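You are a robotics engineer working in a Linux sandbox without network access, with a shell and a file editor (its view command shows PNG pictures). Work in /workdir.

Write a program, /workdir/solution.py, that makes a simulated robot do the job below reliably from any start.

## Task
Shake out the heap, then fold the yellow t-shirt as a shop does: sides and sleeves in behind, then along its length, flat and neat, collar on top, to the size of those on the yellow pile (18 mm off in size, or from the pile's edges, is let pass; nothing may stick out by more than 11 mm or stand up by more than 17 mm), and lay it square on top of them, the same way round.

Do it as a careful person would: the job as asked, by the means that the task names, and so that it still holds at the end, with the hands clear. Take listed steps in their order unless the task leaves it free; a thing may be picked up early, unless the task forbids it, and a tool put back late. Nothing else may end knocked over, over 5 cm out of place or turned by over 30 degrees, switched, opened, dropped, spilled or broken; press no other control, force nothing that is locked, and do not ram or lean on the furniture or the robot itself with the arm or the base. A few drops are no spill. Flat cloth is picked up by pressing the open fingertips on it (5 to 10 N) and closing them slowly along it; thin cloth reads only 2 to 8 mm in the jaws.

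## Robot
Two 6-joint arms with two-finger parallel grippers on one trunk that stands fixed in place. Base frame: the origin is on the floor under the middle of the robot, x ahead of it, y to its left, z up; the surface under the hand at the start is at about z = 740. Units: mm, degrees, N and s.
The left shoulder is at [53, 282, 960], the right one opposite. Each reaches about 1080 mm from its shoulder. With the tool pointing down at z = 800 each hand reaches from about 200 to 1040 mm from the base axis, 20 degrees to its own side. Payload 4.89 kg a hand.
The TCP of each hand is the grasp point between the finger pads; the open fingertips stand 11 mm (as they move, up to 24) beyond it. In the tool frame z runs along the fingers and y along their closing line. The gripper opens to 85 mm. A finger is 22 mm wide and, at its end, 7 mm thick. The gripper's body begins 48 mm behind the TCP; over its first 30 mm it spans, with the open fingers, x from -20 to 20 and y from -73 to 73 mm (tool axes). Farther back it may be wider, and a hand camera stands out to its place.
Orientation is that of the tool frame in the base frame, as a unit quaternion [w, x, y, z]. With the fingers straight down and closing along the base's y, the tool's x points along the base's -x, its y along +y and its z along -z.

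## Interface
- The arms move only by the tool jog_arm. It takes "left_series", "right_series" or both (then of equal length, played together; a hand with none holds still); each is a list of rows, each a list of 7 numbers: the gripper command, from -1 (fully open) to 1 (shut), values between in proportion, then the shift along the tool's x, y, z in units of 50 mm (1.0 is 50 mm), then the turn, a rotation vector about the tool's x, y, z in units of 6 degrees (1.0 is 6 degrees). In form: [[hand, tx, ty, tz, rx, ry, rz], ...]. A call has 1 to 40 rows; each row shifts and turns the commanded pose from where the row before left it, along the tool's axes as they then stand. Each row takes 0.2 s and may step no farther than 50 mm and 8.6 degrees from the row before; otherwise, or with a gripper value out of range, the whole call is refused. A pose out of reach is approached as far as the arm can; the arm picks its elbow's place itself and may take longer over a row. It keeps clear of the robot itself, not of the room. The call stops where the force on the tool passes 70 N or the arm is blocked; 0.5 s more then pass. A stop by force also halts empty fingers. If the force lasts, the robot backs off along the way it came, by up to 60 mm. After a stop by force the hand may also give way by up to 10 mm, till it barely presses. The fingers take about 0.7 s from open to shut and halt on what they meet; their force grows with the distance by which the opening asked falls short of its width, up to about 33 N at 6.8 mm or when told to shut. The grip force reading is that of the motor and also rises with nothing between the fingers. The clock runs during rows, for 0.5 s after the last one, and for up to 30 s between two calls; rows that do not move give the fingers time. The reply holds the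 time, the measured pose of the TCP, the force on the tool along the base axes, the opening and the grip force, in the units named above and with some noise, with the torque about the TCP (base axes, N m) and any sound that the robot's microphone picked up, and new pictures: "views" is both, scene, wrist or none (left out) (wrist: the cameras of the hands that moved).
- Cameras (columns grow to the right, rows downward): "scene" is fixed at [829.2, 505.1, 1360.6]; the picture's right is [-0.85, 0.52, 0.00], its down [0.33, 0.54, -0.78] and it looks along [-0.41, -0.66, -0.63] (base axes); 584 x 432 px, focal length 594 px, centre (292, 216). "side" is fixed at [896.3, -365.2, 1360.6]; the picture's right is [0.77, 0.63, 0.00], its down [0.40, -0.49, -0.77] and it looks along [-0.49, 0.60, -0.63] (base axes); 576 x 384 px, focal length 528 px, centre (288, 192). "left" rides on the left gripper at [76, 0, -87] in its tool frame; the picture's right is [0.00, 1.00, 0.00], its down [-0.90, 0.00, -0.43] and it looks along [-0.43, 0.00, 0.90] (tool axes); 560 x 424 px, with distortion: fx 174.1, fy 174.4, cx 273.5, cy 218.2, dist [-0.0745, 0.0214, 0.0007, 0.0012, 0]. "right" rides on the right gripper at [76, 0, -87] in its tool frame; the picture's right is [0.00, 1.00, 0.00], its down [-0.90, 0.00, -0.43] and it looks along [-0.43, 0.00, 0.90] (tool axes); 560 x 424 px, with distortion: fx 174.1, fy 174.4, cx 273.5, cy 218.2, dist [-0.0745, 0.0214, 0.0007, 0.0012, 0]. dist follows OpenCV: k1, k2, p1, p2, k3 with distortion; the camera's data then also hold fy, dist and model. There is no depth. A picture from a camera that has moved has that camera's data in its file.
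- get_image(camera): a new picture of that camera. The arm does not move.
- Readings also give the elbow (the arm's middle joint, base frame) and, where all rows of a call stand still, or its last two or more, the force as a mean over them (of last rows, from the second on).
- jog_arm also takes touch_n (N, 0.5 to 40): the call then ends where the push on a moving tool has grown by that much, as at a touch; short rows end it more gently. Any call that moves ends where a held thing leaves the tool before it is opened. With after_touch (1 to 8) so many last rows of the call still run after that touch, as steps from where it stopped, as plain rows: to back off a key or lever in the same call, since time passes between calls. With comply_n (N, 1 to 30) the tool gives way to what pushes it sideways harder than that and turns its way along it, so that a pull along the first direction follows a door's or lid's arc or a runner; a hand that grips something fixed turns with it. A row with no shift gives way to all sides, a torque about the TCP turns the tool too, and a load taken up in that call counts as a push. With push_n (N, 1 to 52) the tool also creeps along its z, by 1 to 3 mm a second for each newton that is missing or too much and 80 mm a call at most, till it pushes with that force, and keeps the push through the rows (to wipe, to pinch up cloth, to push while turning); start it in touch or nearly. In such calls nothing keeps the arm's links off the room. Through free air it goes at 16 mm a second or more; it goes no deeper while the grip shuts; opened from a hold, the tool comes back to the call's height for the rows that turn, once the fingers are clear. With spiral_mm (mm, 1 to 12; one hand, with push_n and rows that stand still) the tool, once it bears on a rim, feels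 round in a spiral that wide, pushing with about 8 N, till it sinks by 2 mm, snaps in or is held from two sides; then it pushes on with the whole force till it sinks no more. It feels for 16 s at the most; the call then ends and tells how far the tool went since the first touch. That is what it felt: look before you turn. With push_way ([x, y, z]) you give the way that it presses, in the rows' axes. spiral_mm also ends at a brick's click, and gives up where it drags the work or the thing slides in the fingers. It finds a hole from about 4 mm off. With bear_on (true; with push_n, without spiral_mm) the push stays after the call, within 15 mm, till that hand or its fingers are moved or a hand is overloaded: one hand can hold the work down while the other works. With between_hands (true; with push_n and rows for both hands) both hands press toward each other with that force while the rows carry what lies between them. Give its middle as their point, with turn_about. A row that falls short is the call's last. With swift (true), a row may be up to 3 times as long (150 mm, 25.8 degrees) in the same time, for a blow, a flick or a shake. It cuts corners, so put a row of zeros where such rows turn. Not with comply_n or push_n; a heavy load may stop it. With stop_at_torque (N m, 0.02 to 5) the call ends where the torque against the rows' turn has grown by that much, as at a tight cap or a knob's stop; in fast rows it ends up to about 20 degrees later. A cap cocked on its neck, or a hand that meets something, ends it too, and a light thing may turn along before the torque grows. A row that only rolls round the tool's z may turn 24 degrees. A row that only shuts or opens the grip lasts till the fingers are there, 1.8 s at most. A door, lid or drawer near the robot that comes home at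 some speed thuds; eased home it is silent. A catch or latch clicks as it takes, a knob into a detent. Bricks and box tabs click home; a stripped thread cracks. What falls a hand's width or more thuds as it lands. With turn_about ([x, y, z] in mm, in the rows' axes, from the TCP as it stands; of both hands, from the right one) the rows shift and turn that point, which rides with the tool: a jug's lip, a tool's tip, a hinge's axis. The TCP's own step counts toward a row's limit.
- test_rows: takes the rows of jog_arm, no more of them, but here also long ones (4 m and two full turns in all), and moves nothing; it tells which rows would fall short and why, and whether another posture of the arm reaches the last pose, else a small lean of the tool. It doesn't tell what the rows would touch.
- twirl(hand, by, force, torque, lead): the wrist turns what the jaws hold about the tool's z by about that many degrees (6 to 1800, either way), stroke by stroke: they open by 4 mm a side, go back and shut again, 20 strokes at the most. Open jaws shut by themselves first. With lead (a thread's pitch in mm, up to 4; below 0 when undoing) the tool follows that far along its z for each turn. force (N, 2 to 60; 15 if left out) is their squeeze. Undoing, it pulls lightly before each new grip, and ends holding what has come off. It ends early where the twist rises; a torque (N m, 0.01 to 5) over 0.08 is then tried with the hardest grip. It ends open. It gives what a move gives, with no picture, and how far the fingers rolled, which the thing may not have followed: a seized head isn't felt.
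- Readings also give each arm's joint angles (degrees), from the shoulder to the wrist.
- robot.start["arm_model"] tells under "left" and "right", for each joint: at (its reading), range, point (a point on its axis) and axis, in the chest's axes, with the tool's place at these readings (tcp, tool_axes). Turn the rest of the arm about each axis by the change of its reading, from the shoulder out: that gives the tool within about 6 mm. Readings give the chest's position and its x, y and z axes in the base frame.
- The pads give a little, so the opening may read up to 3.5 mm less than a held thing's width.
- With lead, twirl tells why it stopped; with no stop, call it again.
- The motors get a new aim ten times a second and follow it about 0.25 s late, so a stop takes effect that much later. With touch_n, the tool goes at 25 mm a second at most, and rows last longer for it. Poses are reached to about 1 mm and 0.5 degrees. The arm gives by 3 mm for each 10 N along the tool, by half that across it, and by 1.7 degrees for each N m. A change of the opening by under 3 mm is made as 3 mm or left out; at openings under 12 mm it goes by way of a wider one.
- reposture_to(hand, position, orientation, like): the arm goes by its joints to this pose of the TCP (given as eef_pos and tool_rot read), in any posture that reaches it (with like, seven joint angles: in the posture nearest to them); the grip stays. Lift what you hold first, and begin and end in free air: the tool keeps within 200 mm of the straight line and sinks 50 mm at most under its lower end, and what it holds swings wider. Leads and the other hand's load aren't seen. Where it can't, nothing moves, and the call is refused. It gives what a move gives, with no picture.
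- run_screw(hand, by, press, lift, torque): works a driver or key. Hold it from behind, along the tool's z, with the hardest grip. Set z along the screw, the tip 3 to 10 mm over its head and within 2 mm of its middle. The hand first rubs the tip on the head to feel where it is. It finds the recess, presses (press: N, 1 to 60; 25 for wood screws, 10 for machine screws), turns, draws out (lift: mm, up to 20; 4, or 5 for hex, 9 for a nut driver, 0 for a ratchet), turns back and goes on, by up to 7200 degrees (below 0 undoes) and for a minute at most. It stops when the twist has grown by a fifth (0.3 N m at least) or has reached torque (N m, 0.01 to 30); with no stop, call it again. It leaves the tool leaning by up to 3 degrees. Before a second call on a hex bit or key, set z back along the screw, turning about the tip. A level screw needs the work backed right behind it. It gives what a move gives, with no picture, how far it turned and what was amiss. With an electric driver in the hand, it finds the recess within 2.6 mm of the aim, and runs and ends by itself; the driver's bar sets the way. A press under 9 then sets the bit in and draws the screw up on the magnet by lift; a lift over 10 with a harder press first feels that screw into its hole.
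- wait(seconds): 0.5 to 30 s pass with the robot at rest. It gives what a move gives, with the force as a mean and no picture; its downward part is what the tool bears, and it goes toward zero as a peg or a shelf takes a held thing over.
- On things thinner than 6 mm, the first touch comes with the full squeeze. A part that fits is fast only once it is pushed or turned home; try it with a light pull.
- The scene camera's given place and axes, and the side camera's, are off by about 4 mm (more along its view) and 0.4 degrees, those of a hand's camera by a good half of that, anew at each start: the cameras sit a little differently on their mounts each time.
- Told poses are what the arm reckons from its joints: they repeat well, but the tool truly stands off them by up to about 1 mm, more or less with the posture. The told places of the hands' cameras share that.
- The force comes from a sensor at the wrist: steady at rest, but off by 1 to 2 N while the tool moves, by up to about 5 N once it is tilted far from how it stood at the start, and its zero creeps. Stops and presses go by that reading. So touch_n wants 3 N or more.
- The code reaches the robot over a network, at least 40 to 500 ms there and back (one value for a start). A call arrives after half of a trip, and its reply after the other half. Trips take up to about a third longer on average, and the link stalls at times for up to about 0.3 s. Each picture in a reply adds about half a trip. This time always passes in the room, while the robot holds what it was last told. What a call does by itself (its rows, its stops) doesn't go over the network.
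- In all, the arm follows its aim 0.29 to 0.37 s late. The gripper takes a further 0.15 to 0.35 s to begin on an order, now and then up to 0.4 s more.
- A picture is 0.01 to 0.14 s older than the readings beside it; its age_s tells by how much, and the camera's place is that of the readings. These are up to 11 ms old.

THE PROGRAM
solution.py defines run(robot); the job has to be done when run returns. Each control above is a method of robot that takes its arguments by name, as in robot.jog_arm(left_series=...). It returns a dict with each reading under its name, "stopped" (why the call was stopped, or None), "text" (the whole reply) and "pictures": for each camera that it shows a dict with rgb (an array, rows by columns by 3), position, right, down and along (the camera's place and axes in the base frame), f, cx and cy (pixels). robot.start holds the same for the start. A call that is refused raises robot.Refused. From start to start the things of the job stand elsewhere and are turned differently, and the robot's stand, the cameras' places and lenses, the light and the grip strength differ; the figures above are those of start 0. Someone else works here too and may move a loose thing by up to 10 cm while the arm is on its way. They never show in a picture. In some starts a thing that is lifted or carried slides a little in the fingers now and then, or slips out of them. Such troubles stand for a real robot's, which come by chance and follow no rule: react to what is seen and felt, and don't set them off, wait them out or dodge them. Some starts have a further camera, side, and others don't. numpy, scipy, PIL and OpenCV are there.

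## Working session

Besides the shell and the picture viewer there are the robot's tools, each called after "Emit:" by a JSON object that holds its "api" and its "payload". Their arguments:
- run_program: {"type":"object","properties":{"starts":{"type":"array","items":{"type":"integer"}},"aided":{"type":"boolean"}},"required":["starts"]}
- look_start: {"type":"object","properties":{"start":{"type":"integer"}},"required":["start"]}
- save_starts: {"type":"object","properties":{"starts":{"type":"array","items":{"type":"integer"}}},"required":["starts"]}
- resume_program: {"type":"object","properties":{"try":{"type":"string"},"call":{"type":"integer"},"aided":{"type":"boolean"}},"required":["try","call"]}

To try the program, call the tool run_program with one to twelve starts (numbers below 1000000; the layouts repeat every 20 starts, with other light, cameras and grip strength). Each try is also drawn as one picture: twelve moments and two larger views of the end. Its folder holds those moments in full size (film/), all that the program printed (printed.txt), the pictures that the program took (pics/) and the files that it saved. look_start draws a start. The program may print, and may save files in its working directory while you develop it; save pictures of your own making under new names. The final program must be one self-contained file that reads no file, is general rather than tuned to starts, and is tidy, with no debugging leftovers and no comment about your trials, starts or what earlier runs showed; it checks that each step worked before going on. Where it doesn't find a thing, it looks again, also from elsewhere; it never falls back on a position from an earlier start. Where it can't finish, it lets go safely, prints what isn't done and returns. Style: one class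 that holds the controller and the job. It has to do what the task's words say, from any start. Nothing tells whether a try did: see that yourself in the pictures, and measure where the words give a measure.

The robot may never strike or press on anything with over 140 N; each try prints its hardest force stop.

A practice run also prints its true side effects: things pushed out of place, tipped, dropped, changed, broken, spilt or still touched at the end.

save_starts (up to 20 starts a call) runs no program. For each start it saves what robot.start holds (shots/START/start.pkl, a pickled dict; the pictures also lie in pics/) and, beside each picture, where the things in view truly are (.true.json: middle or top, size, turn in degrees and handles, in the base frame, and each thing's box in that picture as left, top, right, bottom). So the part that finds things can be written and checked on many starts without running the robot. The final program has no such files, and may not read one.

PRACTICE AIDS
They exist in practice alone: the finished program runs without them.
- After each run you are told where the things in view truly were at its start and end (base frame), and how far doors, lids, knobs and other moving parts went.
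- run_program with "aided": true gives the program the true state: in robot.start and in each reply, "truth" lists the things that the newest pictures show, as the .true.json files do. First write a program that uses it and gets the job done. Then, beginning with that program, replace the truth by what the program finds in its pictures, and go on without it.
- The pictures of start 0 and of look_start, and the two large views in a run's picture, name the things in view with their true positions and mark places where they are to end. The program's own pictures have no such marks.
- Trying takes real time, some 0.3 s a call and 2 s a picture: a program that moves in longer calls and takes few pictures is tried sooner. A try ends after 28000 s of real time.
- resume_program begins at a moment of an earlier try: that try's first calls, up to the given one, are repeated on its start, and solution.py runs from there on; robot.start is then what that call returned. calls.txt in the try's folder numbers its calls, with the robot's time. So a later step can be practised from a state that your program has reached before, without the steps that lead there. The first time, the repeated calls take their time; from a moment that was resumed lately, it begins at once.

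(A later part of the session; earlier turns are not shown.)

```bash
cd /workdir; sed -n 1,420p solution.py
```

```text
"""Shake out a heaped t-shirt, fold it as a shop does and lay it on the pile."""
from types import SimpleNamespace

import cv2
import numpy as np
from scipy.spatial.transform import Rotation

HANDS = ("left", "right")
SIDE = {"left": 1, "right": -1}
OTHER = {"left": "right", "right": "left"}
DOWN = np.diag([-1.0, 1.0, -1.0])

TABLE = 740.0       # height of the table top
PILE = 45.0         # height of the pile over the table
TIP = 24.0          # the shut fingertips stand this far beyond the TCP
OPEN = 85.0         # widest opening of the jaws
LEFT_LIMIT = 620.0  # the left wrist keeps to this side of the wall
SHELF = (700.0, 1465.0)  # the arms keep in front of this x or below this z
MOST_ROLL = 168.0   # the last joint turns no farther
BEST_PITCH = 22.0   # the fingers point this far ahead as they leave the shirt on the pile
FOLD_X = 625.0      # the shirt is folded lying sideways, this far from the robot
TIME_LIMIT = 1900.0

# Top-down maps cover this part of the table: first index along x, second along y.
CELL = 2.0
CORNER = np.array([200.0, -660.0])
GRID = np.stack(np.meshgrid(np.arange(200.0, 1000, CELL), np.arange(-660.0, 680, CELL), indexing="ij"), -1)

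# The outline of a wide-open finger in its hand's picture, in focal lengths from the centre.
FINGER_IN_VIEW = np.array([(0.37, 0.6), (0.29, 0.11), (0.46, 0.11), (0.92, 0.37), (2.0, 1.2), (2.0, 2.0)])

# Rough measures of the open shirt, to recognise it by; the folds go by what is seen.
BODY_WIDTH = 355.0
BODY_LENGTH = 475.0
ARMPIT = 270.0
SIDE_SPAN = 352.0  # from a hem corner to the tip of the sleeve
OPEN_AREA = 179000.0


def unit(v):
    return np.asarray(v, float) / np.linalg.norm(v)


def heading(v):
    return float(np.degrees(np.arctan2(v[1], v[0])))


def direction(degrees):
    return np.array([np.cos(np.radians(degrees)), np.sin(np.radians(degrees))])


def left_of(v):
    return np.array([-v[1], v[0]])


def pose(xy, height, roll=0.0, tilt=(0.0, 0.0)):
    """A hand pose: fingertip x, y and height over the table, the roll about the fingers,
    and the tilt (degrees) of the fingers from straight down toward x and toward y."""
    return np.array([xy[0], xy[1], height, roll, tilt[0], tilt[1]], float)


def tool_frame(p):
    """The TCP and the tool's axes at a hand pose."""
    swing = Rotation.from_rotvec([p[5], -p[4], 0.0], degrees=True)
    axes = (swing * Rotation.from_euler("z", p[3], degrees=True)).as_matrix() @ DOWN
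    return np.array([p[0], p[1], TABLE + p[2]]) - TIP * axes[:, 2], axes


def pair(middle, height, span, turn=0.0, pitch=0.0, leans=(0.0, 0.0)):
    """Poses of two hands that hold an edge between them, with the pads along that edge.
    Both pitch ahead, and each leans its wrist away from the other one."""
    ahead = direction(turn)
    return {h: pose(np.asarray(middle) + SIDE[h] * span / 2 * left_of(ahead), height, turn - 90 * SIDE[h],
                    pitch * ahead - SIDE[h] * lean * left_of(ahead)) for h, lean in zip(HANDS, leans)}


def arm_heading(hand, point):
    """Where an arm points when its wrist stands over a point."""
    out = point[:2] - [60.0, 420.0 * SIDE[hand]]
    return heading(out) + SIDE[hand] * np.degrees(np.arcsin(min(133 / np.linalg.norm(out), 1)))


def arm_shape(hand, p):
    """How far the arm is stretched at a hand pose, and the arm as capsules (end, end, radius).
    A wrist that stands close over its shoulder counts as drawn in."""
    tcp, axes = tool_frame(p)
    x, y, z = axes.T
    base = np.array([60.0, 420.0 * SIDE[hand], 960.0])
    wrist3 = tcp - 242 * z
    swing = arm_heading(hand, wrist3)
    ahead, across = np.r_[direction(swing), 0], np.r_[direction(swing + 90), 0]
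    inward = -SIDE[hand] * across
    wrist2 = wrist3 - 100 * unit(np.cross(z, across))
    wrist1 = wrist2 - 127 * inward
    far, high = (wrist1 - base) @ ahead, wrist1[2] - base[2]
    stretch = np.hypot(far, high)
    rise = np.arctan2(high, far) + np.arccos(np.clip((425**2 + stretch**2 - 392**2) / (850 * stretch), -1, 1))
    elbow = base + 425 * (np.cos(rise) * ahead + [0, 0, np.sin(rise)])
    capsules = [(elbow, wrist1, 42), (wrist1, wrist2, 42), (wrist2, wrist3, 42),
                (base + 138 * inward, elbow + 138 * inward, 55), (elbow + 138 * inward, elbow, 66),
                (wrist3 - 20 * z, tcp - 130 * z, 42), (tcp - 130 * z, tcp - 10 * z, 30),
                (tcp - 55 * z - 45 * y, tcp - 55 * z + 45 * y, 30), (tcp - 100 * z, tcp - 87 * z + 76 * x, 25)]
    return min(stretch, 1.3 * far) if far < 200 else stretch, capsules


def in_reach(hand, p):
    """The pose, with the fingers leaning away from the shoulder or toward it as far as reach needs."""
    swing = arm_heading(hand, p[:2] - 266 * np.sin(np.radians(p[4:])))
    p = np.r_[p[:3], np.clip(p[3], swing - MOST_ROLL, swing + MOST_ROLL), p[4:]]
    outward = unit(p[:2] - [60.0, 420.0 * SIDE[hand]])
    leaning = lambda degrees: p + np.r_[0, 0, 0, 0, degrees * outward]
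    stretch = arm_shape(hand, p)[0]
    if 175 <= stretch <= 803:
        return p
    low, high = 0.0, (80.0 - p[4:] @ outward if stretch > 803 else -50.0)
    for _ in range(9):
        middle = (low + high) / 2
        now = arm_shape(hand, leaning(middle))[0]
        if now <= 803 if stretch > 803 else now >= 175:
            high = middle
        else:
            low = middle
    return leaning(high)


def room_at(poses):
    """How much room (mm) is left at these poses: to the other arm, the room and the end of reach."""
    shapes = {h: arm_shape(h, poses[h]) for h in HANDS}
    share = np.linspace(0, 1, 12)[:, None]
    spots = {h: np.concatenate([a + share * (b - a) for a, b, _ in shapes[h][1]]) for h in HANDS}
    radii = {h: np.repeat([r for _, _, r in shapes[h][1]], len(share)) for h in HANDS}
    apart = np.linalg.norm(spots["left"][:, None] - spots["right"], axis=2)
    between = (apart - radii["left"][:, None] - radii["right"]).min()
    shelf = min(((SHELF - spots[h][:, ::2]).max(axis=1) - radii[h]).min() for h in HANDS)
    reach = 3 * (816 - max(shapes[h][0] for h in HANDS))
    return min(between - 20, shelf, LEFT_LIMIT - spots["left"][:, 1].max(), reach)


def project(camera, points):
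    """Where points of the base frame show in a camera's picture."""
    ray = points - np.asarray(camera["position"])
    depth = np.maximum(ray @ np.asarray(camera["along"]), 1.0)
    x, y = ray @ np.asarray(camera["right"]) / depth, ray @ np.asarray(camera["down"]) / depth
    k1, k2, p1, p2, k3 = camera.get("dist", np.zeros(5))
    r2 = np.minimum(x * x + y * y, 9.0)
    gain = 1 + k1 * r2 + k2 * r2**2 + k3 * r2**3
    x, y = x * gain + 2 * p1 * x * y + p2 * (r2 + 2 * x * x), y * gain + p1 * (r2 + 2 * y * y) + 2 * p2 * x * y
    return camera["f"] * x + camera["cx"], camera.get("fy", camera["f"]) * y + camera["cy"]


def blobs(mask):
    """The connected parts of a map with their holes filled, largest first."""
    mask = cv2.morphologyEx(mask.astype(np.uint8), cv2.MORPH_OPEN, np.ones((3, 3), np.uint8))
    outlines = cv2.findContours(mask, cv2.RETR_EXTERNAL, cv2.CHAIN_APPROX_SIMPLE)[0]
    outlines = sorted((c for c in outlines if cv2.contourArea(c) * CELL**2 > 2500), key=cv2.contourArea, reverse=True)
    return [cv2.drawContours(np.zeros_like(mask), [c], -1, 1, -1) > 0 for c in outlines]


def sample(mask, points):
    """A map's values at points of the table."""
    cell = np.rint((points - CORNER) / CELL).astype(int)
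    return mask[np.clip(cell[..., 0], 0, mask.shape[0] - 1), np.clip(cell[..., 1], 0, mask.shape[1] - 1)]


def outermost(points, way, depth=6.0):
    """The middle of the points that lie farthest along a direction."""
    along = points @ way
    best = points[along.argmax()]
    return points[(along > along.max() - depth) & (np.linalg.norm(points - best, axis=1) < 60)].mean(0)


def edges(points, ahead, low, high):
    """The right and the left edge of an outline, as the median over a stretch along a direction."""
    along, across = points @ ahead, points @ left_of(ahead)
    slices = [across[abs(along - s) <= 2] for s in np.arange(low, high + 1, 4.0)]
    found = [(s.min() - CELL / 2, s.max() + CELL / 2) for s in slices if len(s)]
    if not found:
        raise RuntimeError("an edge of the cloth is not where it should be")
    return np.median(found, axis=0)


def fit_rectangle(points, near):
    """Middle, heading, length and width of a roughly rectangular outline that lies near a heading."""
    turn = near
    for _ in range(3):
        ahead = direction(turn)
        along = points @ ahead
        middle, reach = (along.min() + along.max()) / 2, np.ptp(along)
        back = edges(points, ahead, middle - 0.38 * reach, middle - 0.08 * reach)
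        front = edges(points, ahead, middle + 0.02 * reach, middle + 0.32 * reach)
        turn += np.degrees((front - back).mean() / (0.4 * reach))
    ahead = direction(turn)
    along = points @ ahead
    low, high = np.percentile(along, [0.3, 99.7])
    right, left = edges(points, ahead, low + 30, high - 45)
    return SimpleNamespace(middle=(low + high) / 2 * ahead + (right + left) / 2 * left_of(ahead),
                           turn=turn, length=high - low + CELL, width=left - right)


class ShirtFolder:
    """Moves both arms, looks through the hand cameras and carries out the job."""

    def __init__(self, robot):
        self.robot = robot
        self.state = robot.start
        self.aim = {h: self.measured(h, 0.0) for h in HANDS}
        self.opening = {h: float(self.state[h + "_width"]) for h in HANDS}
        self.holding = set()
        self.wood = {}
        self.pile = None
        self.tray = np.zeros(GRID.shape[:2], bool)
        self.lane = 200.0  # the shirt is shaken out around this y
        self.berth = {}    # the y of its middle for folding, with the collar to the right (1) or left (-1)
        self.on_pile = False

    # ---- moving ----

    def frame(self, hand):
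        w, x, y, z = self.state[hand + "_tool_rot"]
        return np.array(self.state[hand + "_eef_pos"], float), Rotation.from_quat([x, y, z, w]).as_matrix()

    def measured(self, hand, near_roll):
        """The hand's pose as the robot reads it."""
        tcp, axes = self.frame(hand)
        finger = axes[:, 2]
        tilt = finger[:2] / max(np.linalg.norm(finger[:2]), 1e-9) * np.degrees(np.arccos(np.clip(-finger[2], -1, 1)))
        upright = Rotation.from_rotvec([-tilt[1], tilt[0], 0.0], degrees=True).apply(axes[:, 1])
        roll = (heading(upright) - 90 - near_roll + 180) % 360 - 180 + near_roll
        tip = tcp + TIP * finger
        return pose(tip, tip[2] - TABLE, roll, tilt)

    def plan(self, legs, step=45.0, turn=8.0):
        """Poses of both hands, row by row, along legs that each give the goal of one hand or both."""
        aim = dict(self.aim)
        path = [{h: in_reach(h, aim[h]) for h in HANDS}]
        for leg in legs:
            start, aim = aim, {**aim, **leg}
            at = lambda share: {h: in_reach(h, start[h] + share * (aim[h] - start[h])) for h in HANDS}
            marks = np.linspace(0, 1, 13)
            coarse = [at(share) for share in marks]
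            cost = [max(max(np.linalg.norm(tool_frame(b[h])[0] - tool_frame(a[h])[0]) / step,
                            np.linalg.norm((b[h] - a[h])[3:]) / turn) for h in HANDS) + 1e-6
                    for a, b in zip(coarse, coarse[1:])]
            spent = np.r_[0, np.cumsum(cost)]
            rows = int(np.ceil(spent[-1]))
            path += [at(np.interp(spent[-1] * k / rows, spent, marks)) for k in range(1, rows + 1)]
        return path[1:], aim

    def room_along(self, legs):
        return min(map(room_at, self.plan(legs)[0]))

    def roomy(self, choices, enough=12.0):
        """The first of several ways (lists of legs) that leaves the arms room, or else the roomiest."""
        tried = []
        for legs in choices:
            tried.append((self.room_along(legs), legs))
            if tried[-1][0] >= enough:
                break
        return max(tried, key=lambda t: t[0])[1]

    def rows_for(self, path, hands, limit):
        """Rows of jog_arm that take the hands along a path; steps over the limit are divided."""
        series = {h: [] for h in hands}
        frames = {h: self.frame(h) for h in hands}
        for poses in path:
            steps = {}
            for h in hands:
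                (tcp, axes), frames[h] = frames[h], tool_frame(poses[h])
                steps[h] = axes.T @ (frames[h][0] - tcp), Rotation.from_matrix(axes.T @ frames[h][1])
            parts = int(max(max(np.linalg.norm(shift) / 49.5, np.degrees(spin.magnitude()) / 8.5)
                            for shift, spin in steps.values()) / limit) + 1
            for h, (shift, spin) in steps.items():
                share = spin.as_rotvec(degrees=True) / parts
                for k in range(parts):
                    local = Rotation.from_rotvec(-k * share, degrees=True).apply(shift / parts)
                    series[h].append([self.grip_command(h), *(local / 50).tolist(), *(share / 6).tolist()])
        return series

    def grip_command(self, hand):
        return float(np.clip(1 - 2 * self.opening[hand] / OPEN, -1, 1))

    def jog(self, series, **options):
        """One call of the robot; what a hand holds must still be there afterwards."""
        self.state = self.robot.jog_arm(**{h + "_series": rows for h, rows in series.items()}, **options)
        for h in self.holding:
            if self.state[h + "_width"] < 0.6:
                self.take_up_poses()
                raise RuntimeError(f"the cloth slipped from the {h} hand")

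    def take_up_poses(self):
        self.aim = {h: self.measured(h, self.aim[h][3]) for h in HANDS}

    def move(self, *legs, step=45.0, settle=0, let_go=(), **options):
        """Move along the legs and check the arrival. let_go: hands that first open where they stand."""
        path, aim = self.plan(legs, step * (3 if options.get("swift") else 1))
        if min(map(room_at, path)) < min(-20, room_at(self.aim_in_reach()) - 5):
            raise RuntimeError("there is no room for the next move")
        hands = [h for h in HANDS if h in let_go or any(h in leg for leg in legs)]
        self.holding -= set(let_go)
        series = self.rows_for(path + path[-1:] * settle, hands, 3 if options.get("swift") else 1)
        if let_go:
            series = {h: [[self.grip_command(h), 0, 0, 0, 0, 0, 0]] + rows for h, rows in series.items()}
        views = options.pop("views", "none")
        count = len(series[hands[0]])
        for first in range(0, count, 40):
            self.jog({h: rows[first:first + 40] for h, rows in series.items()},
                     views=views if first + 40 >= count else "none", **options)
            if self.state["stopped"]:
                break
        missed = max(np.linalg.norm(self.frame(h)[0] - tool_frame(path[-1][h])[0]) for h in hands)
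        if self.state["stopped"] or missed > 15:
            self.take_up_poses()
            if "touch_n" not in options:
                raise RuntimeError(f"a move ended early ({self.state['stopped'] or 'out of reach'})")
        else:
            self.aim = aim

    def aim_in_reach(self):
        return {h: in_reach(h, self.aim[h]) for h in HANDS}

    def shifted(self, hands, x=0.0, y=0.0, up=0.0):
        return {h: self.aim[h] + [x, y, up, 0, 0, 0] for h in hands}

    def span(self):
        return float(np.linalg.norm((self.aim["left"] - self.aim["right"])[:3]))

    # ---- handling cloth ----

    @staticmethod
    def approach(spots, aside=None):
        """The legs that bring the fingertips down on spots (poses on the table) while another hand goes
        aside. Where the hands are to stand close, the right one comes in from its own side."""
        close = len(spots) == 2 and abs(spots["left"][1] - spots["right"][1]) < 120
        steps = ((140, -130), (80, 0), (8, 0)) if close else ((140, 0), (8, 0))
        legs = [{h: p + [0, y * (h == "right"), up, 0, 0, 0] for h, p in spots.items()} for up, y in steps]
        legs[0].update(aside or {})
        return legs

    def clear_of_tray(self, points, margin):
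        tray = GRID[self.tray][::7]
        return all(np.linalg.norm(tray - point[:2], axis=1).min() > margin for point in points)

    def pinch(self, spots, width, sweep=None, least=0.6, aside=None):
        """Set the open fingertips on cloth that lies on the table, and take hold of it."""
        if not self.clear_of_tray(spots.values(), 30):
            raise RuntimeError("the cloth lies too near the tray")
        self.opening.update(dict.fromkeys(spots, width))
        self.move(*self.approach(spots, aside))
        return self.take_hold(list(spots), sweep, least)

    def take_hold(self, hands, sweep=None, least=0.6):
        """Press the fingertips on the cloth and shut them along it; tells whether they hold enough.
        With sweep (a direction) the finger on that side stays where it is and the other comes all the way."""
        series = {}
        for h in hands:
            axes = self.frame(h)[1]
            closing = unit(axes[:2, 1])
            travel = 0.4 if sweep is None else np.sign(closing @ sweep) * (self.opening[h] / 2 - 2)
            shift = (axes.T @ np.r_[travel / 4 * closing, 0] / 50).tolist()
            start = self.grip_command(h)
            series[h] = ([[start, 0, 0, 0, 0, 0, 0]] * 2
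                         + [[start + (1 - start) * share, *shift, 0, 0, 0] for share in (0.2, 0.4, 0.6, 1.0)]
                         + [[1, 0.002, 0, 0, 0, 0, 0], [1, -0.002, 0, 0, 0, 0, 0]])
            self.opening[h] = 0.0
        self.jog(series, push_n=7)
        self.take_up_poses()
        if all(least <= self.state[h + "_width"] < 18 for h in hands):
            self.holding |= set(hands)
            return True
        back = np.zeros(2) if sweep is None else -30 * sweep
        self.release(hands, self.shifted(hands, *back, 12), self.shifted(hands, *back, 120))
        return False

    def release(self, hands, *legs, width=38.0, **options):
        """Open the jaws, then move along the legs."""
        for h in hands:
            self.opening[h] = width
        self.move(*legs, let_go=hands, **options)

    def shake(self, hands):
        jerks = [(-30, 45), (40, -45), (-30, 45), (40, -45), (0, 0)]
        self.move(*[self.shifted(hands, x=x, up=up) for x, up in jerks], settle=2, swift=True)

    def stretch(self, most):
        """Draw the hands apart till the cloth between them is taut, and ease off again."""
        if most < 6:
            return
        along = (self.aim["left"] - self.aim["right"])[:2] / self.span()
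        apart = lambda by: {h: self.aim[h] + np.r_[SIDE[h] * by / 2 * along, 0, 0, 0, 0] for h in HANDS}
        self.move(apart(most), touch_n=3)
        if self.state["stopped"]:
            self.move(apart(-16))

    def lay(self, depth, end, turn=0.0):
        """Draw what hangs from both hands out on the table, away from the robot, and let go.
        It is laid less turned than asked where the arms have no room."""
        steps = ((depth + 70, depth + 25), (depth + 25, depth - 50), (depth - 20, depth - 150),
                 (70, 45), (0, 10), (-32, 11), (-40, 80))
        legs = self.roomy([pair(np.asarray(end) - back * direction(share * turn), up, self.span(), share * turn)
                           for back, up in steps] for share in (1.0, 0.75, 0.5, 0.25, 0.0))
        self.move(*legs[:5])
        self.release(HANDS, *legs[5:], step=35)

    # ---- seeing ----

    def top_down(self, hand, height):
        """What a hand's newest picture shows of a level plane: maps of seen, yellow and blue."""
        camera = self.state["pictures"][hand]
        columns, rows = project(camera, np.dstack([GRID, np.full(GRID.shape[:2], TABLE + height)]))
        light = np.log(cv2.GaussianBlur(camera["rgb"].astype(np.float32), (0, 0), 0.6) + 8)
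        red, green, blue = np.moveaxis(light, -1, 0)
        free = np.ones(red.shape, np.uint8)
        outline = np.r_[FINGER_IN_VIEW, FINGER_IN_VIEW[::-1] * [-1, 1]] * camera["f"] + [camera["cx"], camera["cy"]]
        cv2.fillPoly(free, [outline.astype(np.int32)], 0)
        layers = np.dstack([2 * green - red - blue, red - blue, free]).astype(np.float32)
        yellowness, warmth, seen = np.moveaxis(
            cv2.remap(layers, columns.astype(np.float32), rows.astype(np.float32), cv2.INTER_LINEAR), -1, 0)
        seen = seen > 0.99
        if hand not in self.wood:
            table = seen & (GRID[..., 0] > 350)
```

```bash
cd /workdir; sed -n 420,760p solution.py
```

```text
            table = seen & (GRID[..., 0] > 350)
            self.wood[hand] = np.median(yellowness[table]), np.median(warmth[table])
        return (seen, seen & (yellowness - self.wood[hand][0] > 0.23), seen & (warmth - self.wood[hand][1] < -1.0))

    @staticmethod
    def agreed(views):
        """Where all the views that see a place show cloth or tray, and where they show yellow and blue."""
        seen = np.any([v[0] for v in views], axis=0)
        every = lambda maps: seen & np.all([m | ~v[0] for m, v in zip(maps, views)], axis=0)
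        close = lambda m: cv2.morphologyEx(m.astype(np.uint8), cv2.MORPH_CLOSE, np.ones((5, 5), np.uint8)) > 0
        return every([close(v[1] | v[2]) for v in views]), every([v[1] for v in views]), every([v[2] for v in views])

    def look(self, goals, height):
        """Look down from these hand poses, between the open fingers."""
        self.opening.update(dict.fromkeys(goals, OPEN))
        self.move(goals, settle=1, views="wrist")
        return [self.top_down(h, height) for h in goals]

    def look_for_shirt(self, goals, height=6.0):
        """The outline of the loose shirt and of the print on it, or None. What the pile hides is left out."""
        views = self.look(goals, height)
        for hand, (seen, _, _) in zip(goals, views):
            eye = np.asarray(self.state["pictures"][hand]["position"])
            for level in (0, 45, 90):
                seen &= ~sample(self.tray, GRID + (eye[:2] - GRID) * level / (eye[2] - TABLE))
        filled, yellow, blue = self.agreed(views)
        for part in blobs(filled):
            if (part & yellow).sum() > 0.4 * part.sum() and part.sum() * CELL**2 > 10000:
                return SimpleNamespace(mask=part, points=GRID[part], blue=part & blue,
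                                       openness=part.sum() * CELL**2 / OPEN_AREA)
        return None

    def overview(self, ahead=0.0, aside=0.0, up=0.0):
        return self.look_for_shirt({h: pose((630 + ahead, self.lane + aside + 140 * SIDE[h]), 370 + up) for h in HANDS})

    def find_shirt(self):
        """Look for the loose shirt with both hands, from other places if need be."""
        for place in ((0, 0, 0), (-140, 0, 40), (100, 60, 0), (0, -300, 40)):
            shirt = self.overview(*place)
            if shirt:
                return shirt
        raise RuntimeError("the shirt is not in sight on the table")

    def look_at_folded(self, middle, height):
        """Look from over two opposite corners, so that thick edges show at their true places."""
        goals = {h: pose(middle + [70 + 100 * SIDE[h], 130 * SIDE[h]], height) for h in HANDS}
        return self.look_for_shirt(goals, 12.0) or self.find_shirt()

    def keep_off(self, tray):
        """Choose the places of work, as near the middle as the tray allows. The shoulders slope away from it."""
        self.tray = cv2.dilate(tray.astype(np.uint8), np.ones((9, 9), np.uint8)) > 0
        x, y = GRID[tray].T
        at_collar = (y - 0.25 * np.maximum(abs(x - FOLD_X) - 60, 0)).max()
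        self.lane = float(np.clip(y.max() + 285, 185, 230))
        self.berth = {1: max(at_collar + 38, -100) + BODY_LENGTH / 2, -1: max(y.max() + 60, -90) + BODY_LENGTH / 2}

    def find_pile(self):
        """Find the tray and measure the top shirt on it."""
        for x, y in ((600, -250), (480, -330), (720, -330), (600, -50)):
            views = self.look({"left": pose((600, y + 480), 360), "right": pose((x, y), 360)}, 14.0)
            filled, yellow, blue = self.agreed(views[1:])
            for part in blobs(filled):
                middle, size, _ = cv2.minAreaRect(GRID[part].astype(np.float32))
                boxy = part.sum() * CELL**2 > 0.85 * size[0] * size[1]
                if boxy and 180 < min(size) and max(size) < 350 and (part & blue).sum() > 0.15 * part.sum():
                    self.keep_off(part)
                    self.pile = self.measure_pile(np.array(middle))
                    return
        raise RuntimeError("the pile is not in sight")

    def top_of_pile(self, middle, height):
        """The cloth on the tray. Seen from across the pile, each edge of the top shirt hides the one below it:
        that gives its outline and its print. Seen from straight above, all that juts out shows: the rim."""
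        views, distances = [], []
        for offset in ((-20, -90), (120, -90), (120, 90), (-20, 90)):
            views += self.look({"right": pose(middle + offset, height + 152)}, height)
            eye = self.state["pictures"]["right"]["position"][:2]
            distances.append(np.where(views[-1][0], np.linalg.norm(GRID - eye, axis=2), np.inf))
        on_tray = lambda seen: np.any([seen & self.tray] + [b for b in blobs(seen) if (b & self.tray).any()], axis=0)
        yellow = self.agreed(views)[1]
        cloth = on_tray(yellow)
        if cloth.sum() * CELL**2 < 10000:
            raise RuntimeError("the pile is not in sight")
        hull = cv2.convexHull(np.argwhere(cloth)[:, ::-1].astype(np.int32))
        top = cv2.fillConvexPoly(np.zeros(yellow.shape, np.uint8), hull, 1)
        prints = blobs((cv2.erode(top, np.ones((7, 7), np.uint8)) > 0) & ~yellow)
        plumb = blobs(on_tray(np.choose(np.argmin(distances, axis=0), [view[1] for view in views])))
        return SimpleNamespace(outline=GRID[top > 0], rim=GRID[np.any([cloth] + plumb, axis=0)],
                               logo=GRID[prints[0]] if prints else np.empty((0, 2)))

    def measure_pile(self, middle):
        """The place and size of the pile's top shirt; the print tells which end has the collar."""
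        top = self.top_of_pile(middle, PILE - 7)
        if not len(top.logo):
            raise RuntimeError("the print on the pile is not in sight")
        pile = fit_rectangle(top.outline, heading(top.outline.mean(0) - top.logo.mean(0)))
        # The rounded edges lie in shade and are not seen as yellow.
        pile.middle += 4 * direction(pile.turn + 42)
        pile.turn += 0.9
        pile.length += 10
        pile.width += 4
        pile.logo = top.logo
        return pile

    @staticmethod
    def find_body(shirt):
        """Where the body of an open shirt fits the outline best: hem, direction to the collar, fit (0 to 1)."""
        across, along = np.meshgrid(np.arange(-216.0, 217, 8), np.arange(-40.0, 441, 8))
        margin = np.minimum(BODY_WIDTH / 2 - abs(across), along)
        inside = margin > 6
        outside = (margin < -6) & (along < ARMPIT - 40)
        rim = inside & (margin < 50) & (along < ARMPIT)
        weight = (0.5 * inside / inside.sum() + 0.5 * rim / rim.sum() - outside / outside.sum()).astype(np.float32)
        middle = shirt.points.mean(0)
        steps = np.arange(-400.0, 401, 8)
        best = None
        for turn in range(0, 360, 3):
            up = direction(turn)
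            patch = sample(shirt.mask, middle + steps[:, None, None] * up + steps[None, :, None] * left_of(up))
            score = cv2.matchTemplate(patch.astype(np.float32), weight, cv2.TM_CCORR)
            row, column = np.unravel_index(score.argmax(), score.shape)
            if best is None or score.max() > best.fit:
                hem = middle + (steps[row] + 40) * up + (steps[column] + 216) * left_of(up)
                best = SimpleNamespace(fit=float(score.max()), hem=hem, up=up)
        best.face_up = shirt.blue.sum() * CELL**2 > 1500
        return best

    @staticmethod
    def find_sides(shirt, body):
        """The hem corner and the sleeve tip of each side; None where tucked away."""
        angle_at = lambda at: 360 / np.pi * (np.linalg.norm(shirt.points - at, axis=1) < 70).sum() * (CELL / 70)**2
        top = shirt.points[(shirt.points - body.hem) @ body.up > ARMPIT + 20]
        sides = []
        for outward in (-left_of(body.up), left_of(body.up)):
            due = body.hem + BODY_WIDTH / 2 * outward
            near = shirt.points[np.linalg.norm(shirt.points - due, axis=1) < 150]
            corner = outermost(near, unit(outward - body.up), 3.0) if len(near) else None
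            sleeve = outermost(top, outward) if len(top) else None
            if corner is not None and (np.linalg.norm(corner - due) > 40 or angle_at(corner) > 128):
                corner = None
            if sleeve is not None and ((sleeve - body.hem) @ outward < 198 or angle_at(sleeve) > 145):
                sleeve = None
            sides.append((corner, sleeve))
        return sides

    @staticmethod
    def measure_flat(shirt, body):
        """The collar and axis of a shirt that lies open, its length at each side and in the middle,
        its widths, the area of each sleeve, and how far it is from straight."""
        points, ahead = shirt.points, -body.up
        hull = cv2.approxPolyDP(cv2.convexHull(points.astype(np.float32)), 2.0, True)[:, 0]
        chords = [(a, b) for a, b in zip(hull, np.roll(hull, 1, axis=0))
                  if np.linalg.norm(a - b) > 70 and (body.hem - (a + b) / 2) @ ahead > BODY_LENGTH - 130]
        if not chords:
            return None
        collar = np.mean(min(chords, key=lambda c: abs(unit(c[0] - c[1]) @ ahead)), axis=0)
        hem = (points @ ahead).max()
        low, high = (edges(points, ahead, hem - back - 60, hem - back) for back in (170, 50))
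        slant = heading(ahead) + np.degrees((high - low).mean() / 120)
        waist = (hem - 140) * ahead + (low + high).mean() / 2 * left_of(ahead)
        ahead = unit(waist - collar)
        across = collar @ left_of(ahead)
        lengths = [-edges(points, left_of(ahead), across + side - 20, across + side + 20)[0] - collar @ ahead
                   for side in (130, -130, 0)]
        out = (points - collar) @ left_of(ahead)
        sleeves = [(side * out > BODY_WIDTH / 2 + 8).sum() * CELL**2 for side in (1, -1)]
        return SimpleNamespace(collar=collar, ahead=ahead, lengths=np.array(lengths), sleeves=sleeves,
                               widths=np.ptp([low, high], axis=1), slant=(slant - heading(ahead) + 180) % 360 - 180)

    # ---- shaking out ----

    def can_pinch(self, spots, aside=None, most_lean=14):
        upright = all(np.linalg.norm(in_reach(h, p)[4:] - p[4:]) < most_lean for h, p in spots.items())
        turnable = all(abs(in_reach(h, p)[3] - p[3]) < 25 for h, p in spots.items())
        return (upright and turnable and self.clear_of_tray(spots.values(), 40)
                and self.room_along(self.approach(spots, aside)) > 12)

    @staticmethod
    def parked(hand):
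        return {hand: pose((560, 440) if hand == "left" else (520, -300), 300)}

    def take_tip(self, shirt, ways, hands, keep_other=False):
        """Pinch the end of the cloth that lies farthest along the first direction that a hand can take."""
        for way in ways:
            for hand in hands:
                roll = (heading(way) + 90 + 40 * SIDE[hand]) % 180 - 90 - 40 * SIDE[hand]
                spots = {hand: pose(outermost(shirt.points, way) - 15 * way, 0, roll)}
                aside = None if keep_other else self.parked(OTHER[hand])
                if self.can_pinch(spots, aside):
                    if self.pinch(spots, 46, aside=aside):
                        return hand
                    raise RuntimeError("the hand pinched nothing")
        raise RuntimeError("the shirt is out of reach")

    def trail(self, hand, end):
        """Shake the shirt by one hand and draw it out, so that its lowest corner ends up farthest behind."""
        roll = self.aim[hand][3]
        rise = min(430 if self.on_pile else 160, 590 - self.aim[hand][2])
        self.move({**self.shifted([hand], up=rise), **self.parked(OTHER[hand])}, {hand: pose((450, 130), 590, roll)})
        self.on_pile = False
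        self.shake([hand])
        self.move({hand: pose((335, 130), 555, roll)}, {hand: pose(end, 30, roll)})

    def put_down(self, hand):
        self.trail(hand, (860, 130))
        self.release([hand], self.shifted([hand], up=120))

    @staticmethod
    def ways_behind(shirt, end):
        far = shirt.points[np.linalg.norm(shirt.points - end, axis=1).argmax()]
        return [direction(heading(far - end) + off) for off in (0, 25, -25, 50, -50)]

    def take_by_far_corners(self, shirt):
        """Whatever state the shirt is in, get two corners that lie far apart and lay it out by them."""
        middle = shirt.points.mean(0)
        ways = sorted((direction(a) for a in range(0, 360, 20)), key=lambda w: -((shirt.points - middle) @ w).max())
        self.put_down(self.take_tip(shirt, ways, HANDS))
        shirt = self.find_shirt()
        self.take_tip(shirt, self.ways_behind(shirt, (860, 130)), ["right"])
        end = (890, self.lane - 225)
        self.trail("right", end)
        shirt = self.look_for_shirt({"left": pose((560, 190), 300)})
        if not shirt:
            raise RuntimeError("the shirt is not in sight")
        self.take_tip(shirt, self.ways_behind(shirt, end), ["left"], keep_other=True)
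        return self.lay_wide()

    def lifts(self, start, height):
        """Ways to lift what both hands hold at these poses till it hangs in front of the robot."""
        middle = (start["left"] + start["right"])[:2] / 2
        between = (start["left"] - start["right"])[:2]
        span, turn = np.linalg.norm(between), (heading(between) + 90) % 360 - 180
        leans = np.array([-SIDE[h] * start[h][4:] @ between / span for h in HANDS])
        goal = np.array([500.0, self.lane])
        for lag, rise in ((2.0, 0.6), (1.0, 0.6), (0.5, 1.0), (0.5, 1.6)):
            yield [{h: start[h] + [0, 0, 60, 0, 0, 0] for h in HANDS}] + [
                pair(middle + share * (goal - middle), 70 + share**rise * 310, span, turn * (1 - share**lag), 0,
                     (1 - share**2) * leans) for share in (0.33, 0.67, 1.0)] + [pair(goal, height, span)]

    def take_pair(self, shirt, points, bites=(22, 22), scoop=None):
        """Pinch two corners of the cloth (the left hand's first), if the hands can. With scoop (the way
        into the cloth) the fingers take up the very edge, which leaves no crease."""
        along = unit(points[0] - points[1])
        turn = (heading(along) + 90) % 360 - 180
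        if abs(turn) > 120:
            return False
        most_lean = 30 if scoop is not None and abs(turn) < 40 else 14
        places = []
        for point, bite in zip(points, bites):
            into = unit(shirt.points[np.linalg.norm(shirt.points - point, axis=1) < 50].mean(0) - point)
            places.append(point + (bite * into if scoop is None else 15 * scoop + 20 * (into @ along) * along))
        dip = 0 if scoop is None else 10 * scoop
        for leans in ((0, 0), (0, 20), (20, 0), (20, 20), (0, -20), (0, 35)):
            spots = {h: pose(place, 0, turn - 90 * SIDE[h], dip - SIDE[h] * lean * along)
                     for h, place, lean in zip(HANDS, places, leans)}
            if self.can_pinch(spots, None, most_lean) and any(self.room_along(self.approach(spots) + legs) > 14
                                                              for legs in self.lifts(spots, 380)):
                if self.pinch(spots, 42, scoop):
                    return True
                raise RuntimeError("a hand pinched nothing")
        return False

    def lift_pair(self, height, widest):
        """Lift what both hands hold, stretch it and shake it."""
        self.move(*self.roomy(self.lifts(self.aim, height), 22))
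        self.stretch(min(widest - self.span(), 130))
        self.shake(HANDS)

    def lay_wide(self):
        """Lay the shirt out by two corners that lie far apart; returns where they end up."""
        self.lift_pair(380, 540)
        self.lay(340, (770, self.lane))
        return [self.aim[h][:2] - [40, 0] for h in HANDS]

    def lay_sideways(self, shirt, corner, sleeve, order=None, scoop=False, bite=22):
        """Take the shirt by a hem corner and its sleeve, if the hands can, and lay it out sideways:
        with order 1 the collar to the right, with -1 to the left, with none so that it is turned over."""
        ahead = direction(heading(corner - sleeve) - 90)
        over = 1 if (shirt.points.mean(0) - corner) @ ahead > 0 else -1
        order = order or over
        if not self.take_pair(shirt, (corner, sleeve)[::order], (bite, 22)[::order], over * ahead if scoop else None):
            return False
        self.lift_pair(550, SIDE_SPAN)
        if order > 0:
            self.lay(490, (FOLD_X + 190, self.berth[1] + 39), 13)
        else:
            self.lay(490, (FOLD_X + 190, self.berth[-1] - 210 + self.span() / 2), -11)
        return True

    def take_by_trailing_corner(self, shirt, ends):
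        """From a shirt laid out by far corners, take the corner that trails and its neighbour."""
        tip = outermost(shirt.points, np.array([-1.0, 0.0]))
        nearby = [shirt.points[np.linalg.norm(shirt.points - end, axis=1) < 120] for end in ends]
        if not all(map(len, nearby)):
            return False
        ends = [outermost(points, unit([0.5, SIDE[h]])) for h, points in zip(HANDS, nearby)]
        end = min(ends, key=lambda e: np.linalg.norm(e - tip))
        if (ends[0] + ends[1])[0] / 2 - tip[0] > 280:
            return self.lay_sideways(shirt, end, tip, bite=12)
        return self.lay_sideways(shirt, tip, end)

    def take_by_side(self, shirt, body, flat, sides, turn_over):
        """Lay an open shirt out anew by a side that shows whole. The side that hangs free comes out
        smooth, so the better one is held. The arms have more room with the collar to the right."""
        choices = []
        for index, (corner, sleeve) in enumerate(sides):
            if corner is None or sleeve is None or body.fit < 0.72:
                continue
            smooth = bool(flat) and flat.lengths[index] > BODY_LENGTH - 35 and self.sleeve_is_spread(flat, index)
            for order in (1, -1):
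                same_face = order != (1, -1)[index]
                wrong_face = (body.face_up == same_face) == smooth
                choices.append(((-order, same_face and turn_over, not smooth, wrong_face), corner, sleeve, order))
        return any(self.lay_sideways(shirt, corner, sleeve, order, scoop=body.fit > 0.82)
                   for _, corner, sleeve, order in sorted(choices, key=lambda c: c[0]))

    def take_by_sleeves(self, shirt, body, sides):
        """Let the shirt hang from both sleeves, so that the hem falls free and front and back meet again.
        Where the body is plain to see, one sleeve may be a mere stub."""
        if sum(sleeve is not None for _, sleeve in sides) < (1 if body.fit > 0.8 else 2):
            return None
        top = shirt.points[(shirt.points - body.hem) @ body.up > ARMPIT + 20]
        tips = sorted((outermost(top, side * left_of(body.up)) for side in (1, -1)), key=lambda tip: -tip[1])
        return any(self.take_pair(shirt, tips[::order]) for order in (1, -1)) and self.lay_wide()

    def slack(self):
        """The checks are strict at first and let a few millimetres more pass as time goes by."""
        return min(self.state["t"] / 150, 7.0)

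    def sleeve_is_spread(self, flat, index):
        return flat.sleeves[index] > 6300 - 150 * self.slack()

    def is_spread(self, shirt):
        return shirt.openness > 0.966 - 0.0055 * self.slack()

    def cramped(self, body):
        """With the collar to the left and the pile near, the right hand cannot fold the length."""
        return body.up[1] > 0.7 and self.berth[-1] > 212

    def lies_ready(self, shirt, body, flat):
        """Face down, flat and straight, with both sleeves spread, where the hands can fold it."""
```

```bash
cd /workdir; sed -n 760,1070p solution.py
```

```text
        """Face down, flat and straight, with both sleeves spread, where the hands can fold it."""
        if not flat or body.face_up or body.fit < 0.9 or not self.is_spread(shirt) or self.cramped(body):
            return False
        middle, slack = flat.collar + BODY_LENGTH / 2 * flat.ahead, self.slack()
        berth = self.berth[1 if flat.ahead[1] > 0 else -1]
        return (abs(flat.ahead[0]) < 0.25 and abs(middle[0] - FOLD_X) < 50
                and berth - 35 < middle[1] < max(berth + 28, 205)
                and flat.lengths.min() > BODY_LENGTH - 16 - 2 * slack and np.ptp(flat.lengths) < 18 + 2 * slack
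                and flat.widths.min() > BODY_WIDTH - 28 - 2 * slack and abs(flat.slant) < 4.5 + slack / 2
                and self.sleeve_is_spread(flat, 0) and self.sleeve_is_spread(flat, 1))

    def shake_out(self):
        """Work the shirt, step by step, from whatever state it is in till it lies ready to be folded.
        It is laid out sideways for as long as that opens it further, and else hung from its sleeves."""
        ends, lays, hangs, seen = None, 0, 0, []
        while self.state["t"] < TIME_LIMIT - 120:
            shirt = self.find_shirt()
            body = self.find_body(shirt)
            if body.fit > (0.62 if lays or hangs else 0.72):
                flat, sides = self.measure_flat(shirt, body), self.find_sides(shirt, body)
                if self.lies_ready(shirt, body, flat):
                    return flat
                turn_over = body.fit < 0.8 or (bool(seen) and seen[-1].face_up == body.face_up)
                gaining = lays < 3 or self.is_spread(shirt) or all(shirt.openness > s.openness + 0.01 for s in seen)
                promising = gaining and lays < 7 and not self.cramped(body)
                seen.append(SimpleNamespace(face_up=body.face_up, openness=shirt.openness))
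                if promising and self.take_by_side(shirt, body, flat, sides, turn_over):
                    ends, lays = None, lays + 1
                    continue
                if hangs < 4 and (lays or not hangs) and (tips := self.take_by_sleeves(shirt, body, sides)):
                    ends, lays, hangs, seen = tips, 0, hangs + 1, []
                    continue
                if not promising and lays < 7 and self.take_by_side(shirt, body, flat, sides, turn_over):
                    ends, lays = None, lays + 1
                    continue
            if ends and self.take_by_trailing_corner(shirt, ends):
                ends, lays = None, 1
            else:
                ends, lays, hangs, seen = self.take_by_far_corners(shirt), 0, 0, []
        raise RuntimeError("the shirt would not lie flat")

    # ---- folding ----

    def arch(self, goals, height, tilt, more_lean, stroke):
        """The legs that carry pinched points over to the goals, the fingers turning to point back,
        and three more that stroke the edge flat as the open fingers are drawn out beyond.
        A grip that is askew to the fold ends askew the other way."""
        legs = [{} for _ in range(11)]
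        for h, goal in goals.items():
            start = self.aim[h]
            way = goal - start[:2]
            onward = unit(way)
            lean = start[4:] @ left_of(onward) * left_of(onward)
            swing = more_lean * unit(goals[OTHER[h]] - goal) - tilt * onward
            askew = (start[3] - heading(onward)) % 180 - 90
            for leg, angle in zip(legs, np.linspace(0, np.pi, 9)[1:]):
                up = 0.39 * np.linalg.norm(way) * np.sin(angle) + height * min(1, 2 * angle / np.pi)
                leg[h] = pose(start[:2] + way * (1 - np.cos(angle)) / 2, up, start[3] - 2 * askew * angle / np.pi,
                              lean + swing * angle / np.pi)
            for leg, (beyond, up) in zip(legs[8:], ((stroke / 2, 5), (stroke, 10), (stroke + 8, 100))):
                leg[h] = legs[7][h] + np.r_[beyond * onward, up, 0, 0, 0]
        return legs

    def fold_over(self, goals, height, tilt, stroke):
        """Carry the pinched edge over to the goals and let go."""
        legs = self.roomy((self.arch(goals, height, max(tilt - less, 0), lean, stroke)
                           for less, lean in ((0, 0), (0, 10), (12, 0), (12, 10), (25, 0), (25, 10), (40, 15))), 20)
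        self.move(*legs[:8], step=35)
        self.release(HANDS, *legs[8:], width=26, step=30)

    @staticmethod
    def looks(look, *place):
        """Fresh looks at the shirt, for a pinch that may have to be tried again."""
        for _ in range(3):
            yield look(*place)
        raise RuntimeError("the hands get no hold of the cloth")

    def fold_side(self, flat, side):
        """Fold a side in, by its sleeve and its hem corner. The hem is made narrower than the chest,
        for it spreads again when the folded shirt is lifted."""
        outward = side * left_of(flat.ahead)
        turn = heading(outward * np.sign(outward[0]))
        hem = flat.lengths[(1, -1).index(side)]
        for shirt in self.looks(self.find_shirt):
            along, out = (shirt.points - flat.collar) @ flat.ahead, (shirt.points - flat.collar) @ outward
            arm, foot = (along > 90) & (along < 165), abs(along - hem + 28) < 12
            if not (arm.any() and foot.any()):
                raise RuntimeError("the shirt has been moved")
            sleeve = outermost(shirt.points[arm], outward, 5.0) - 12 * outward
            corner = flat.collar + (hem - 24) * flat.ahead + (out[foot].max() - 13) * outward
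            points = dict(zip(HANDS, sorted((sleeve, corner), key=lambda p: -p[1])))
            if self.pinch({h: pose(points[h], 0, turn - 90 * SIDE[h], -6 * outward) for h in HANDS}, 35, -outward, 1.8):
                break
        goals = {}
        for h in HANDS:
            held = self.aim[h][:2]
            beyond = -11 if points[h] is sleeve else 24
            goals[h] = held - outward * (2 * ((held - flat.collar) @ outward - self.pile.width / 2) + beyond)
        self.fold_over(goals, 20, 50, 40)

    def check_sides(self, shirt, flat):
        """Both edges must run straight from the chest to the hem, as far apart as the pile is wide."""
        at = flat.collar @ flat.ahead
        found = np.array([edges(shirt.points, flat.ahead, at + s - 12, at + s + 12) for s in (60, 140, 240, 330, 415)])
        chest = found[:3].mean(0)
        outside = (found - chest) * [-1, 1]
        slack = self.slack()
        if (abs(np.ptp(chest) - self.pile.width + 1) > 12 + slack or abs(outside[:3]).max() > 8 + slack
                or outside[3:].max() > 7 + slack or outside[3:].min() < -27 - slack):
            raise RuntimeError("the sides are not folded straight")

    def end_points(self, shirt, ahead, inset):
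        """Two points on the end of the folded shirt, this far in from its sides: the left one first."""
        end = (shirt.points @ ahead).max()
        right, left = edges(shirt.points, ahead, end - 60, end - 25)
        return [across * left_of(ahead) - edges(shirt.points, left_of(ahead), across - 10, across + 10)[0] * ahead
                for across in (left - inset, right + inset)]

    def pinch_end(self, points, ahead, rolls, bite, tilt, least, most_lean):
        """Scoop up all the layers at two points of an end (for the left and the right hand). A hand
        that would lean out over the end by more than most_lean takes the corner at a slant instead."""
        width = bite + 6
        apart = unit(points[0] - points[1])

        def spot(hand, point, roll, lean, slant=0):
            inward = -SIDE[hand] * apart
            way = unit(np.sin(np.radians(slant)) * inward - np.cos(np.radians(slant)) * ahead)
            twist = (heading(way) - heading(ahead)) % 360 - 180
            p = pose(point - slant / 2 * inward + (bite - width / 2) * way, 0, roll + twist, tilt * way + lean * inward)
            return p if slant or in_reach(hand, p)[4:] @ ahead < most_lean else spot(hand, point, roll, lean, 48)

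        choices = [{h: spot(h, point, roll, lean) for h, point, roll in zip(HANDS, points, rolls)}
                   for lean in (10, 15, 20, 4)]
        spots = max(choices, key=lambda choice: min(self.room_along(self.approach(choice)), 25))
        return self.pinch(spots, width, -ahead, least)

    def fold_length(self, flat):
        """Bring the hem over to the shoulders, with the left hand at the farther corner."""
        ahead = flat.ahead
        away = left_of(ahead) * np.sign(left_of(ahead)[0])
        for shirt in self.looks(self.look_at_folded, flat.collar + BODY_LENGTH / 2 * ahead, 330):
            self.check_sides(shirt, flat)
            corners = sorted(self.end_points(shirt, ahead, 26), key=lambda p: -p[0])
            if self.pinch_end(corners, ahead, [heading(away)] * 2, 40, 9, 2.5, 2):
                break
        collar = np.percentile(shirt.points @ ahead, 0.1)
        middle = edges(shirt.points, ahead, collar + 50, collar + 200).mean() * left_of(ahead)
        fold = collar + self.pile.length + 7
        span = (self.aim["left"] - self.aim["right"])[:2] @ away
        goals = {}
        for h in HANDS:
            # An edge that is held at a slant falls outward.
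            inset = 11 * abs(direction(self.aim[h][3]) @ ahead)
            goals[h] = (2 * fold - self.aim[h][:2] @ ahead) * ahead + middle + (2 + SIDE[h] * (span / 2 - inset)) * away
        self.fold_over(goals, 28, 30, 56)
        return middle + (collar + self.pile.length / 2) * ahead

    # ---- stacking ----

    def measure_packet(self, shirt, ahead):
        """The place and size of the folded shirt, which must match the pile with nothing sticking out."""
        packet = fit_rectangle(shirt.points, heading(ahead))
        across = (shirt.points - packet.middle) @ left_of(direction(packet.turn))
        slack = self.slack()
        if (max(abs(packet.length - self.pile.length + 1), abs(packet.width - self.pile.width - 3)) > 12 + slack
                or abs(across).max() - packet.width / 2 > 9 + slack):
            raise RuntimeError("the folded shirt does not match the pile")
        return packet

    def descent(self, grip, askew, upright=0.0):
        """The legs that lay the hanging shirt on the pile, collar first, and draw the fingers out behind it.
        grip is the place between the hands, along and across from the shirt's middle. Fingers that must
        stand more upright than is best let the shirt land short and to the right."""
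        turn = self.pile.turn + 0.3 + 0.15 * upright
        way = direction(turn)
        fold = self.pile.middle + (grip[0] + 0.28 * upright) * way + (grip[1] + 2 + 0.15 * upright) * left_of(way)
        steps = ((240, 255, 0.6), (227, 210, 0.6), (175, 158, 0.6), (58, 53, 0.8), (0, 15, 1),
                 (-25, 45, 1), (-28, 105, 0.5))
        stances = ((BEST_PITCH, (15, 10), 28), (15, (25, 10), 28), (15, (25, 10), 14), (10, (30, 5), 12),
                   (0, (30, 0), 0))
        return self.roomy(([pair(fold + max(along, -back) * way, PILE + up, self.span() + 20 * (along < 0),
                                 turn - 0.7 * askew, share * pitch, leans) for along, up, share in steps]
                           for pitch, leans, back in stances), 25)

    def stack(self, middle, ahead):
        """Take the folded shirt by its fold, let it hang and lay it on the pile, collar on top."""
        for shirt in self.looks(self.look_at_folded, middle, 250):
            packet = self.measure_packet(shirt, ahead)
            ahead = direction(packet.turn)
            rolls = [packet.turn - 90 * SIDE[h] for h in HANDS]
            if self.pinch_end(self.end_points(shirt, ahead, 27), ahead, rolls, 36, 6, 4.0, 12):
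                break
        span = self.span()
        held = (self.aim["left"] + self.aim["right"])[:2] / 2
        grip = (24 - packet.length / 2, (held - packet.middle) @ left_of(ahead))
        askew = np.degrees((self.aim["right"] - self.aim["left"])[:2] @ ahead / span)
        hanging = held - 100 * ahead
        lift = ((held - 10 * ahead, 55, 1), (held - 90 * ahead, 185, 1), (hanging, 290, 1),
                ((hanging + [600, 60]) / 2, 310, 0.5), ((600, 60), 310, 0))
        self.move(*self.roomy(([pair(place, up, span, share * packet.turn, 0, (12 + share * lean,) * 2)
                                for place, up, share in lift] for lean in (0, 6, 13, 20)), 22), step=35)
        lowest = self.descent(grip, askew)[4]
        pitch = np.mean([in_reach(h, lowest[h])[4:] @ direction(self.pile.turn) for h in HANDS])
        legs = self.descent(grip, askew, max(BEST_PITCH - pitch, 0))
        self.on_pile = True
        self.move(legs[0], step=40, settle=2)
        self.move(*legs[1:5], step=25)
        self.release(HANDS, *legs[5:], step=25)

    def pat_flat(self):
        """Press the folds and the tucked-in sleeves down with the open fingertips."""
        pile, way = self.pile, direction(self.pile.turn)
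        rows = ((86, (65, -10, -80)), (32, (-80, 25)), (-32, (25, -80)), (-86, (-80, -10, 65)),
                (-72, (45, -30, -68)), (-38, (-35, 45)), (0, (10, -75)), (38, (-35, 45)), (72, (45, -30, -68)))
        self.opening["right"] = 46
        self.move({**self.shifted(["right"], up=40), **self.parked("left")})
        self.move(*[{"right": pose(pile.middle + along * way + across * left_of(way), PILE + up, pile.turn + 90)}
                    for across, alongs in rows for along in alongs for up in (55, 25, 6, 6.5, 55)])

    def fault_on_pile(self):
        """What is amiss with the shirt on the pile, or None. It must stay within the pile's edges,
        and its print must lie whole where that of the shirt below does."""
        pile = self.pile
        if self.overview():
            return "the shirt is not on the pile"
        top = self.top_of_pile(pile.middle, PILE + 21)
        self.move(self.shifted(["right"], up=110))
        axes = np.array([direction(pile.turn), left_of(direction(pile.turn))]).T
        half, slack = np.array([pile.length, pile.width]) / 2, self.slack()
        rim = (top.rim - pile.middle) @ axes
        if (abs(rim) - half).max() > 18 + slack / 2:
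            return "the shirt juts out over the pile"
        if (np.ptp(rim, axis=0) - 2 * half).max() > 24 + slack / 2:
            return "the shirt has spread beyond the size of the pile"
        # From across the pile the thin collar shows a little short, the round fold a little long.
        outline = (top.outline - pile.middle) @ axes + [7, 0]
        if (half - np.array([outline.max(0), -outline.min(0)])).max() > 9 + slack / 2:
            return "the shirt does not reach the edges of the pile"
        if abs(fit_rectangle(outline, 0.0).turn) > 4 + slack / 3:
            return "the shirt does not lie square on the pile"
        if len(top.logo) < 0.8 * len(pile.logo) or np.linalg.norm(top.logo.mean(0) - pile.logo.mean(0)) > 40:
            return "the shirt's front does not lie smooth on top"
        return None

    def take_off_pile(self):
        """If the shirt is not on the table, feel for it on the pile, lift it off and put it down."""
        if self.overview():
            self.on_pile = False
            return
        for offset in ((40, 0), (-40, 0), (0, 50), (0, -50)):
            self.opening["right"] = 46
            spot = self.pile.middle + offset
            self.move({"right": pose(spot, 260, 90), **self.parked("left")}, {"right": pose(spot, 130, 90)})
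            self.move({"right": pose(spot, 30, 90)}, touch_n=3)
            if self.take_hold(["right"]):
                return self.put_down("right")
        raise RuntimeError("the shirt is not to be found")

    # ---- the job ----

    def let_go(self):
        """Open and raise the hands; what hangs from them is first put down on the clear part of the table."""
        self.take_up_poses()
        carrying = [h for h in sorted(self.holding) if self.state[h + "_width"] >= 0.6 and self.aim[h][2] > 70][-1:]
        self.holding = set()
        free = [h for h in HANDS if h not in carrying]
        self.release(free, {h: self.aim[h] + [0, 0, max(0, 130 - self.aim[h][2]), 0, 0, 0] for h in free})
        for hand in carrying:
            self.put_down(hand)

    def fold_and_stack(self):
        flat = self.shake_out()
        for side in (1, -1):
            self.fold_side(flat, side)
        middle = self.fold_length(flat)
        self.find_pile()
        self.stack(middle, flat.ahead)
        self.pat_flat()

    def work(self):
        """Do the job; after a setback let go safely and go on from how the shirt then lies."""
        amiss, setbacks = None, (RuntimeError, ValueError, IndexError, self.robot.Refused)
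        for _ in range(24):
            try:
                if not self.pile:
                    self.find_pile()
                if self.on_pile:
                    amiss = self.fault_on_pile()
                    if not amiss or self.state["t"] > TIME_LIMIT - 550:
                        break
                    print(f"Beginning again: {amiss}.")
                    self.take_off_pile()
                    self.find_pile()
                amiss = "the shirt does not lie folded on the pile"
                if self.state["t"] > TIME_LIMIT - 120:
                    break
                self.fold_and_stack()
            except setbacks as setback:
                amiss = amiss or str(setback)
                print(f"Setback: {setback}.")
                try:
                    self.let_go()
                except setbacks as trouble:
                    print(f"Setback while letting go: {trouble}.")
        print(f"Not done: {amiss}." if amiss else "The shirt lies folded on the pile.")


def run(robot):
    ShirtFolder(robot).work()
```

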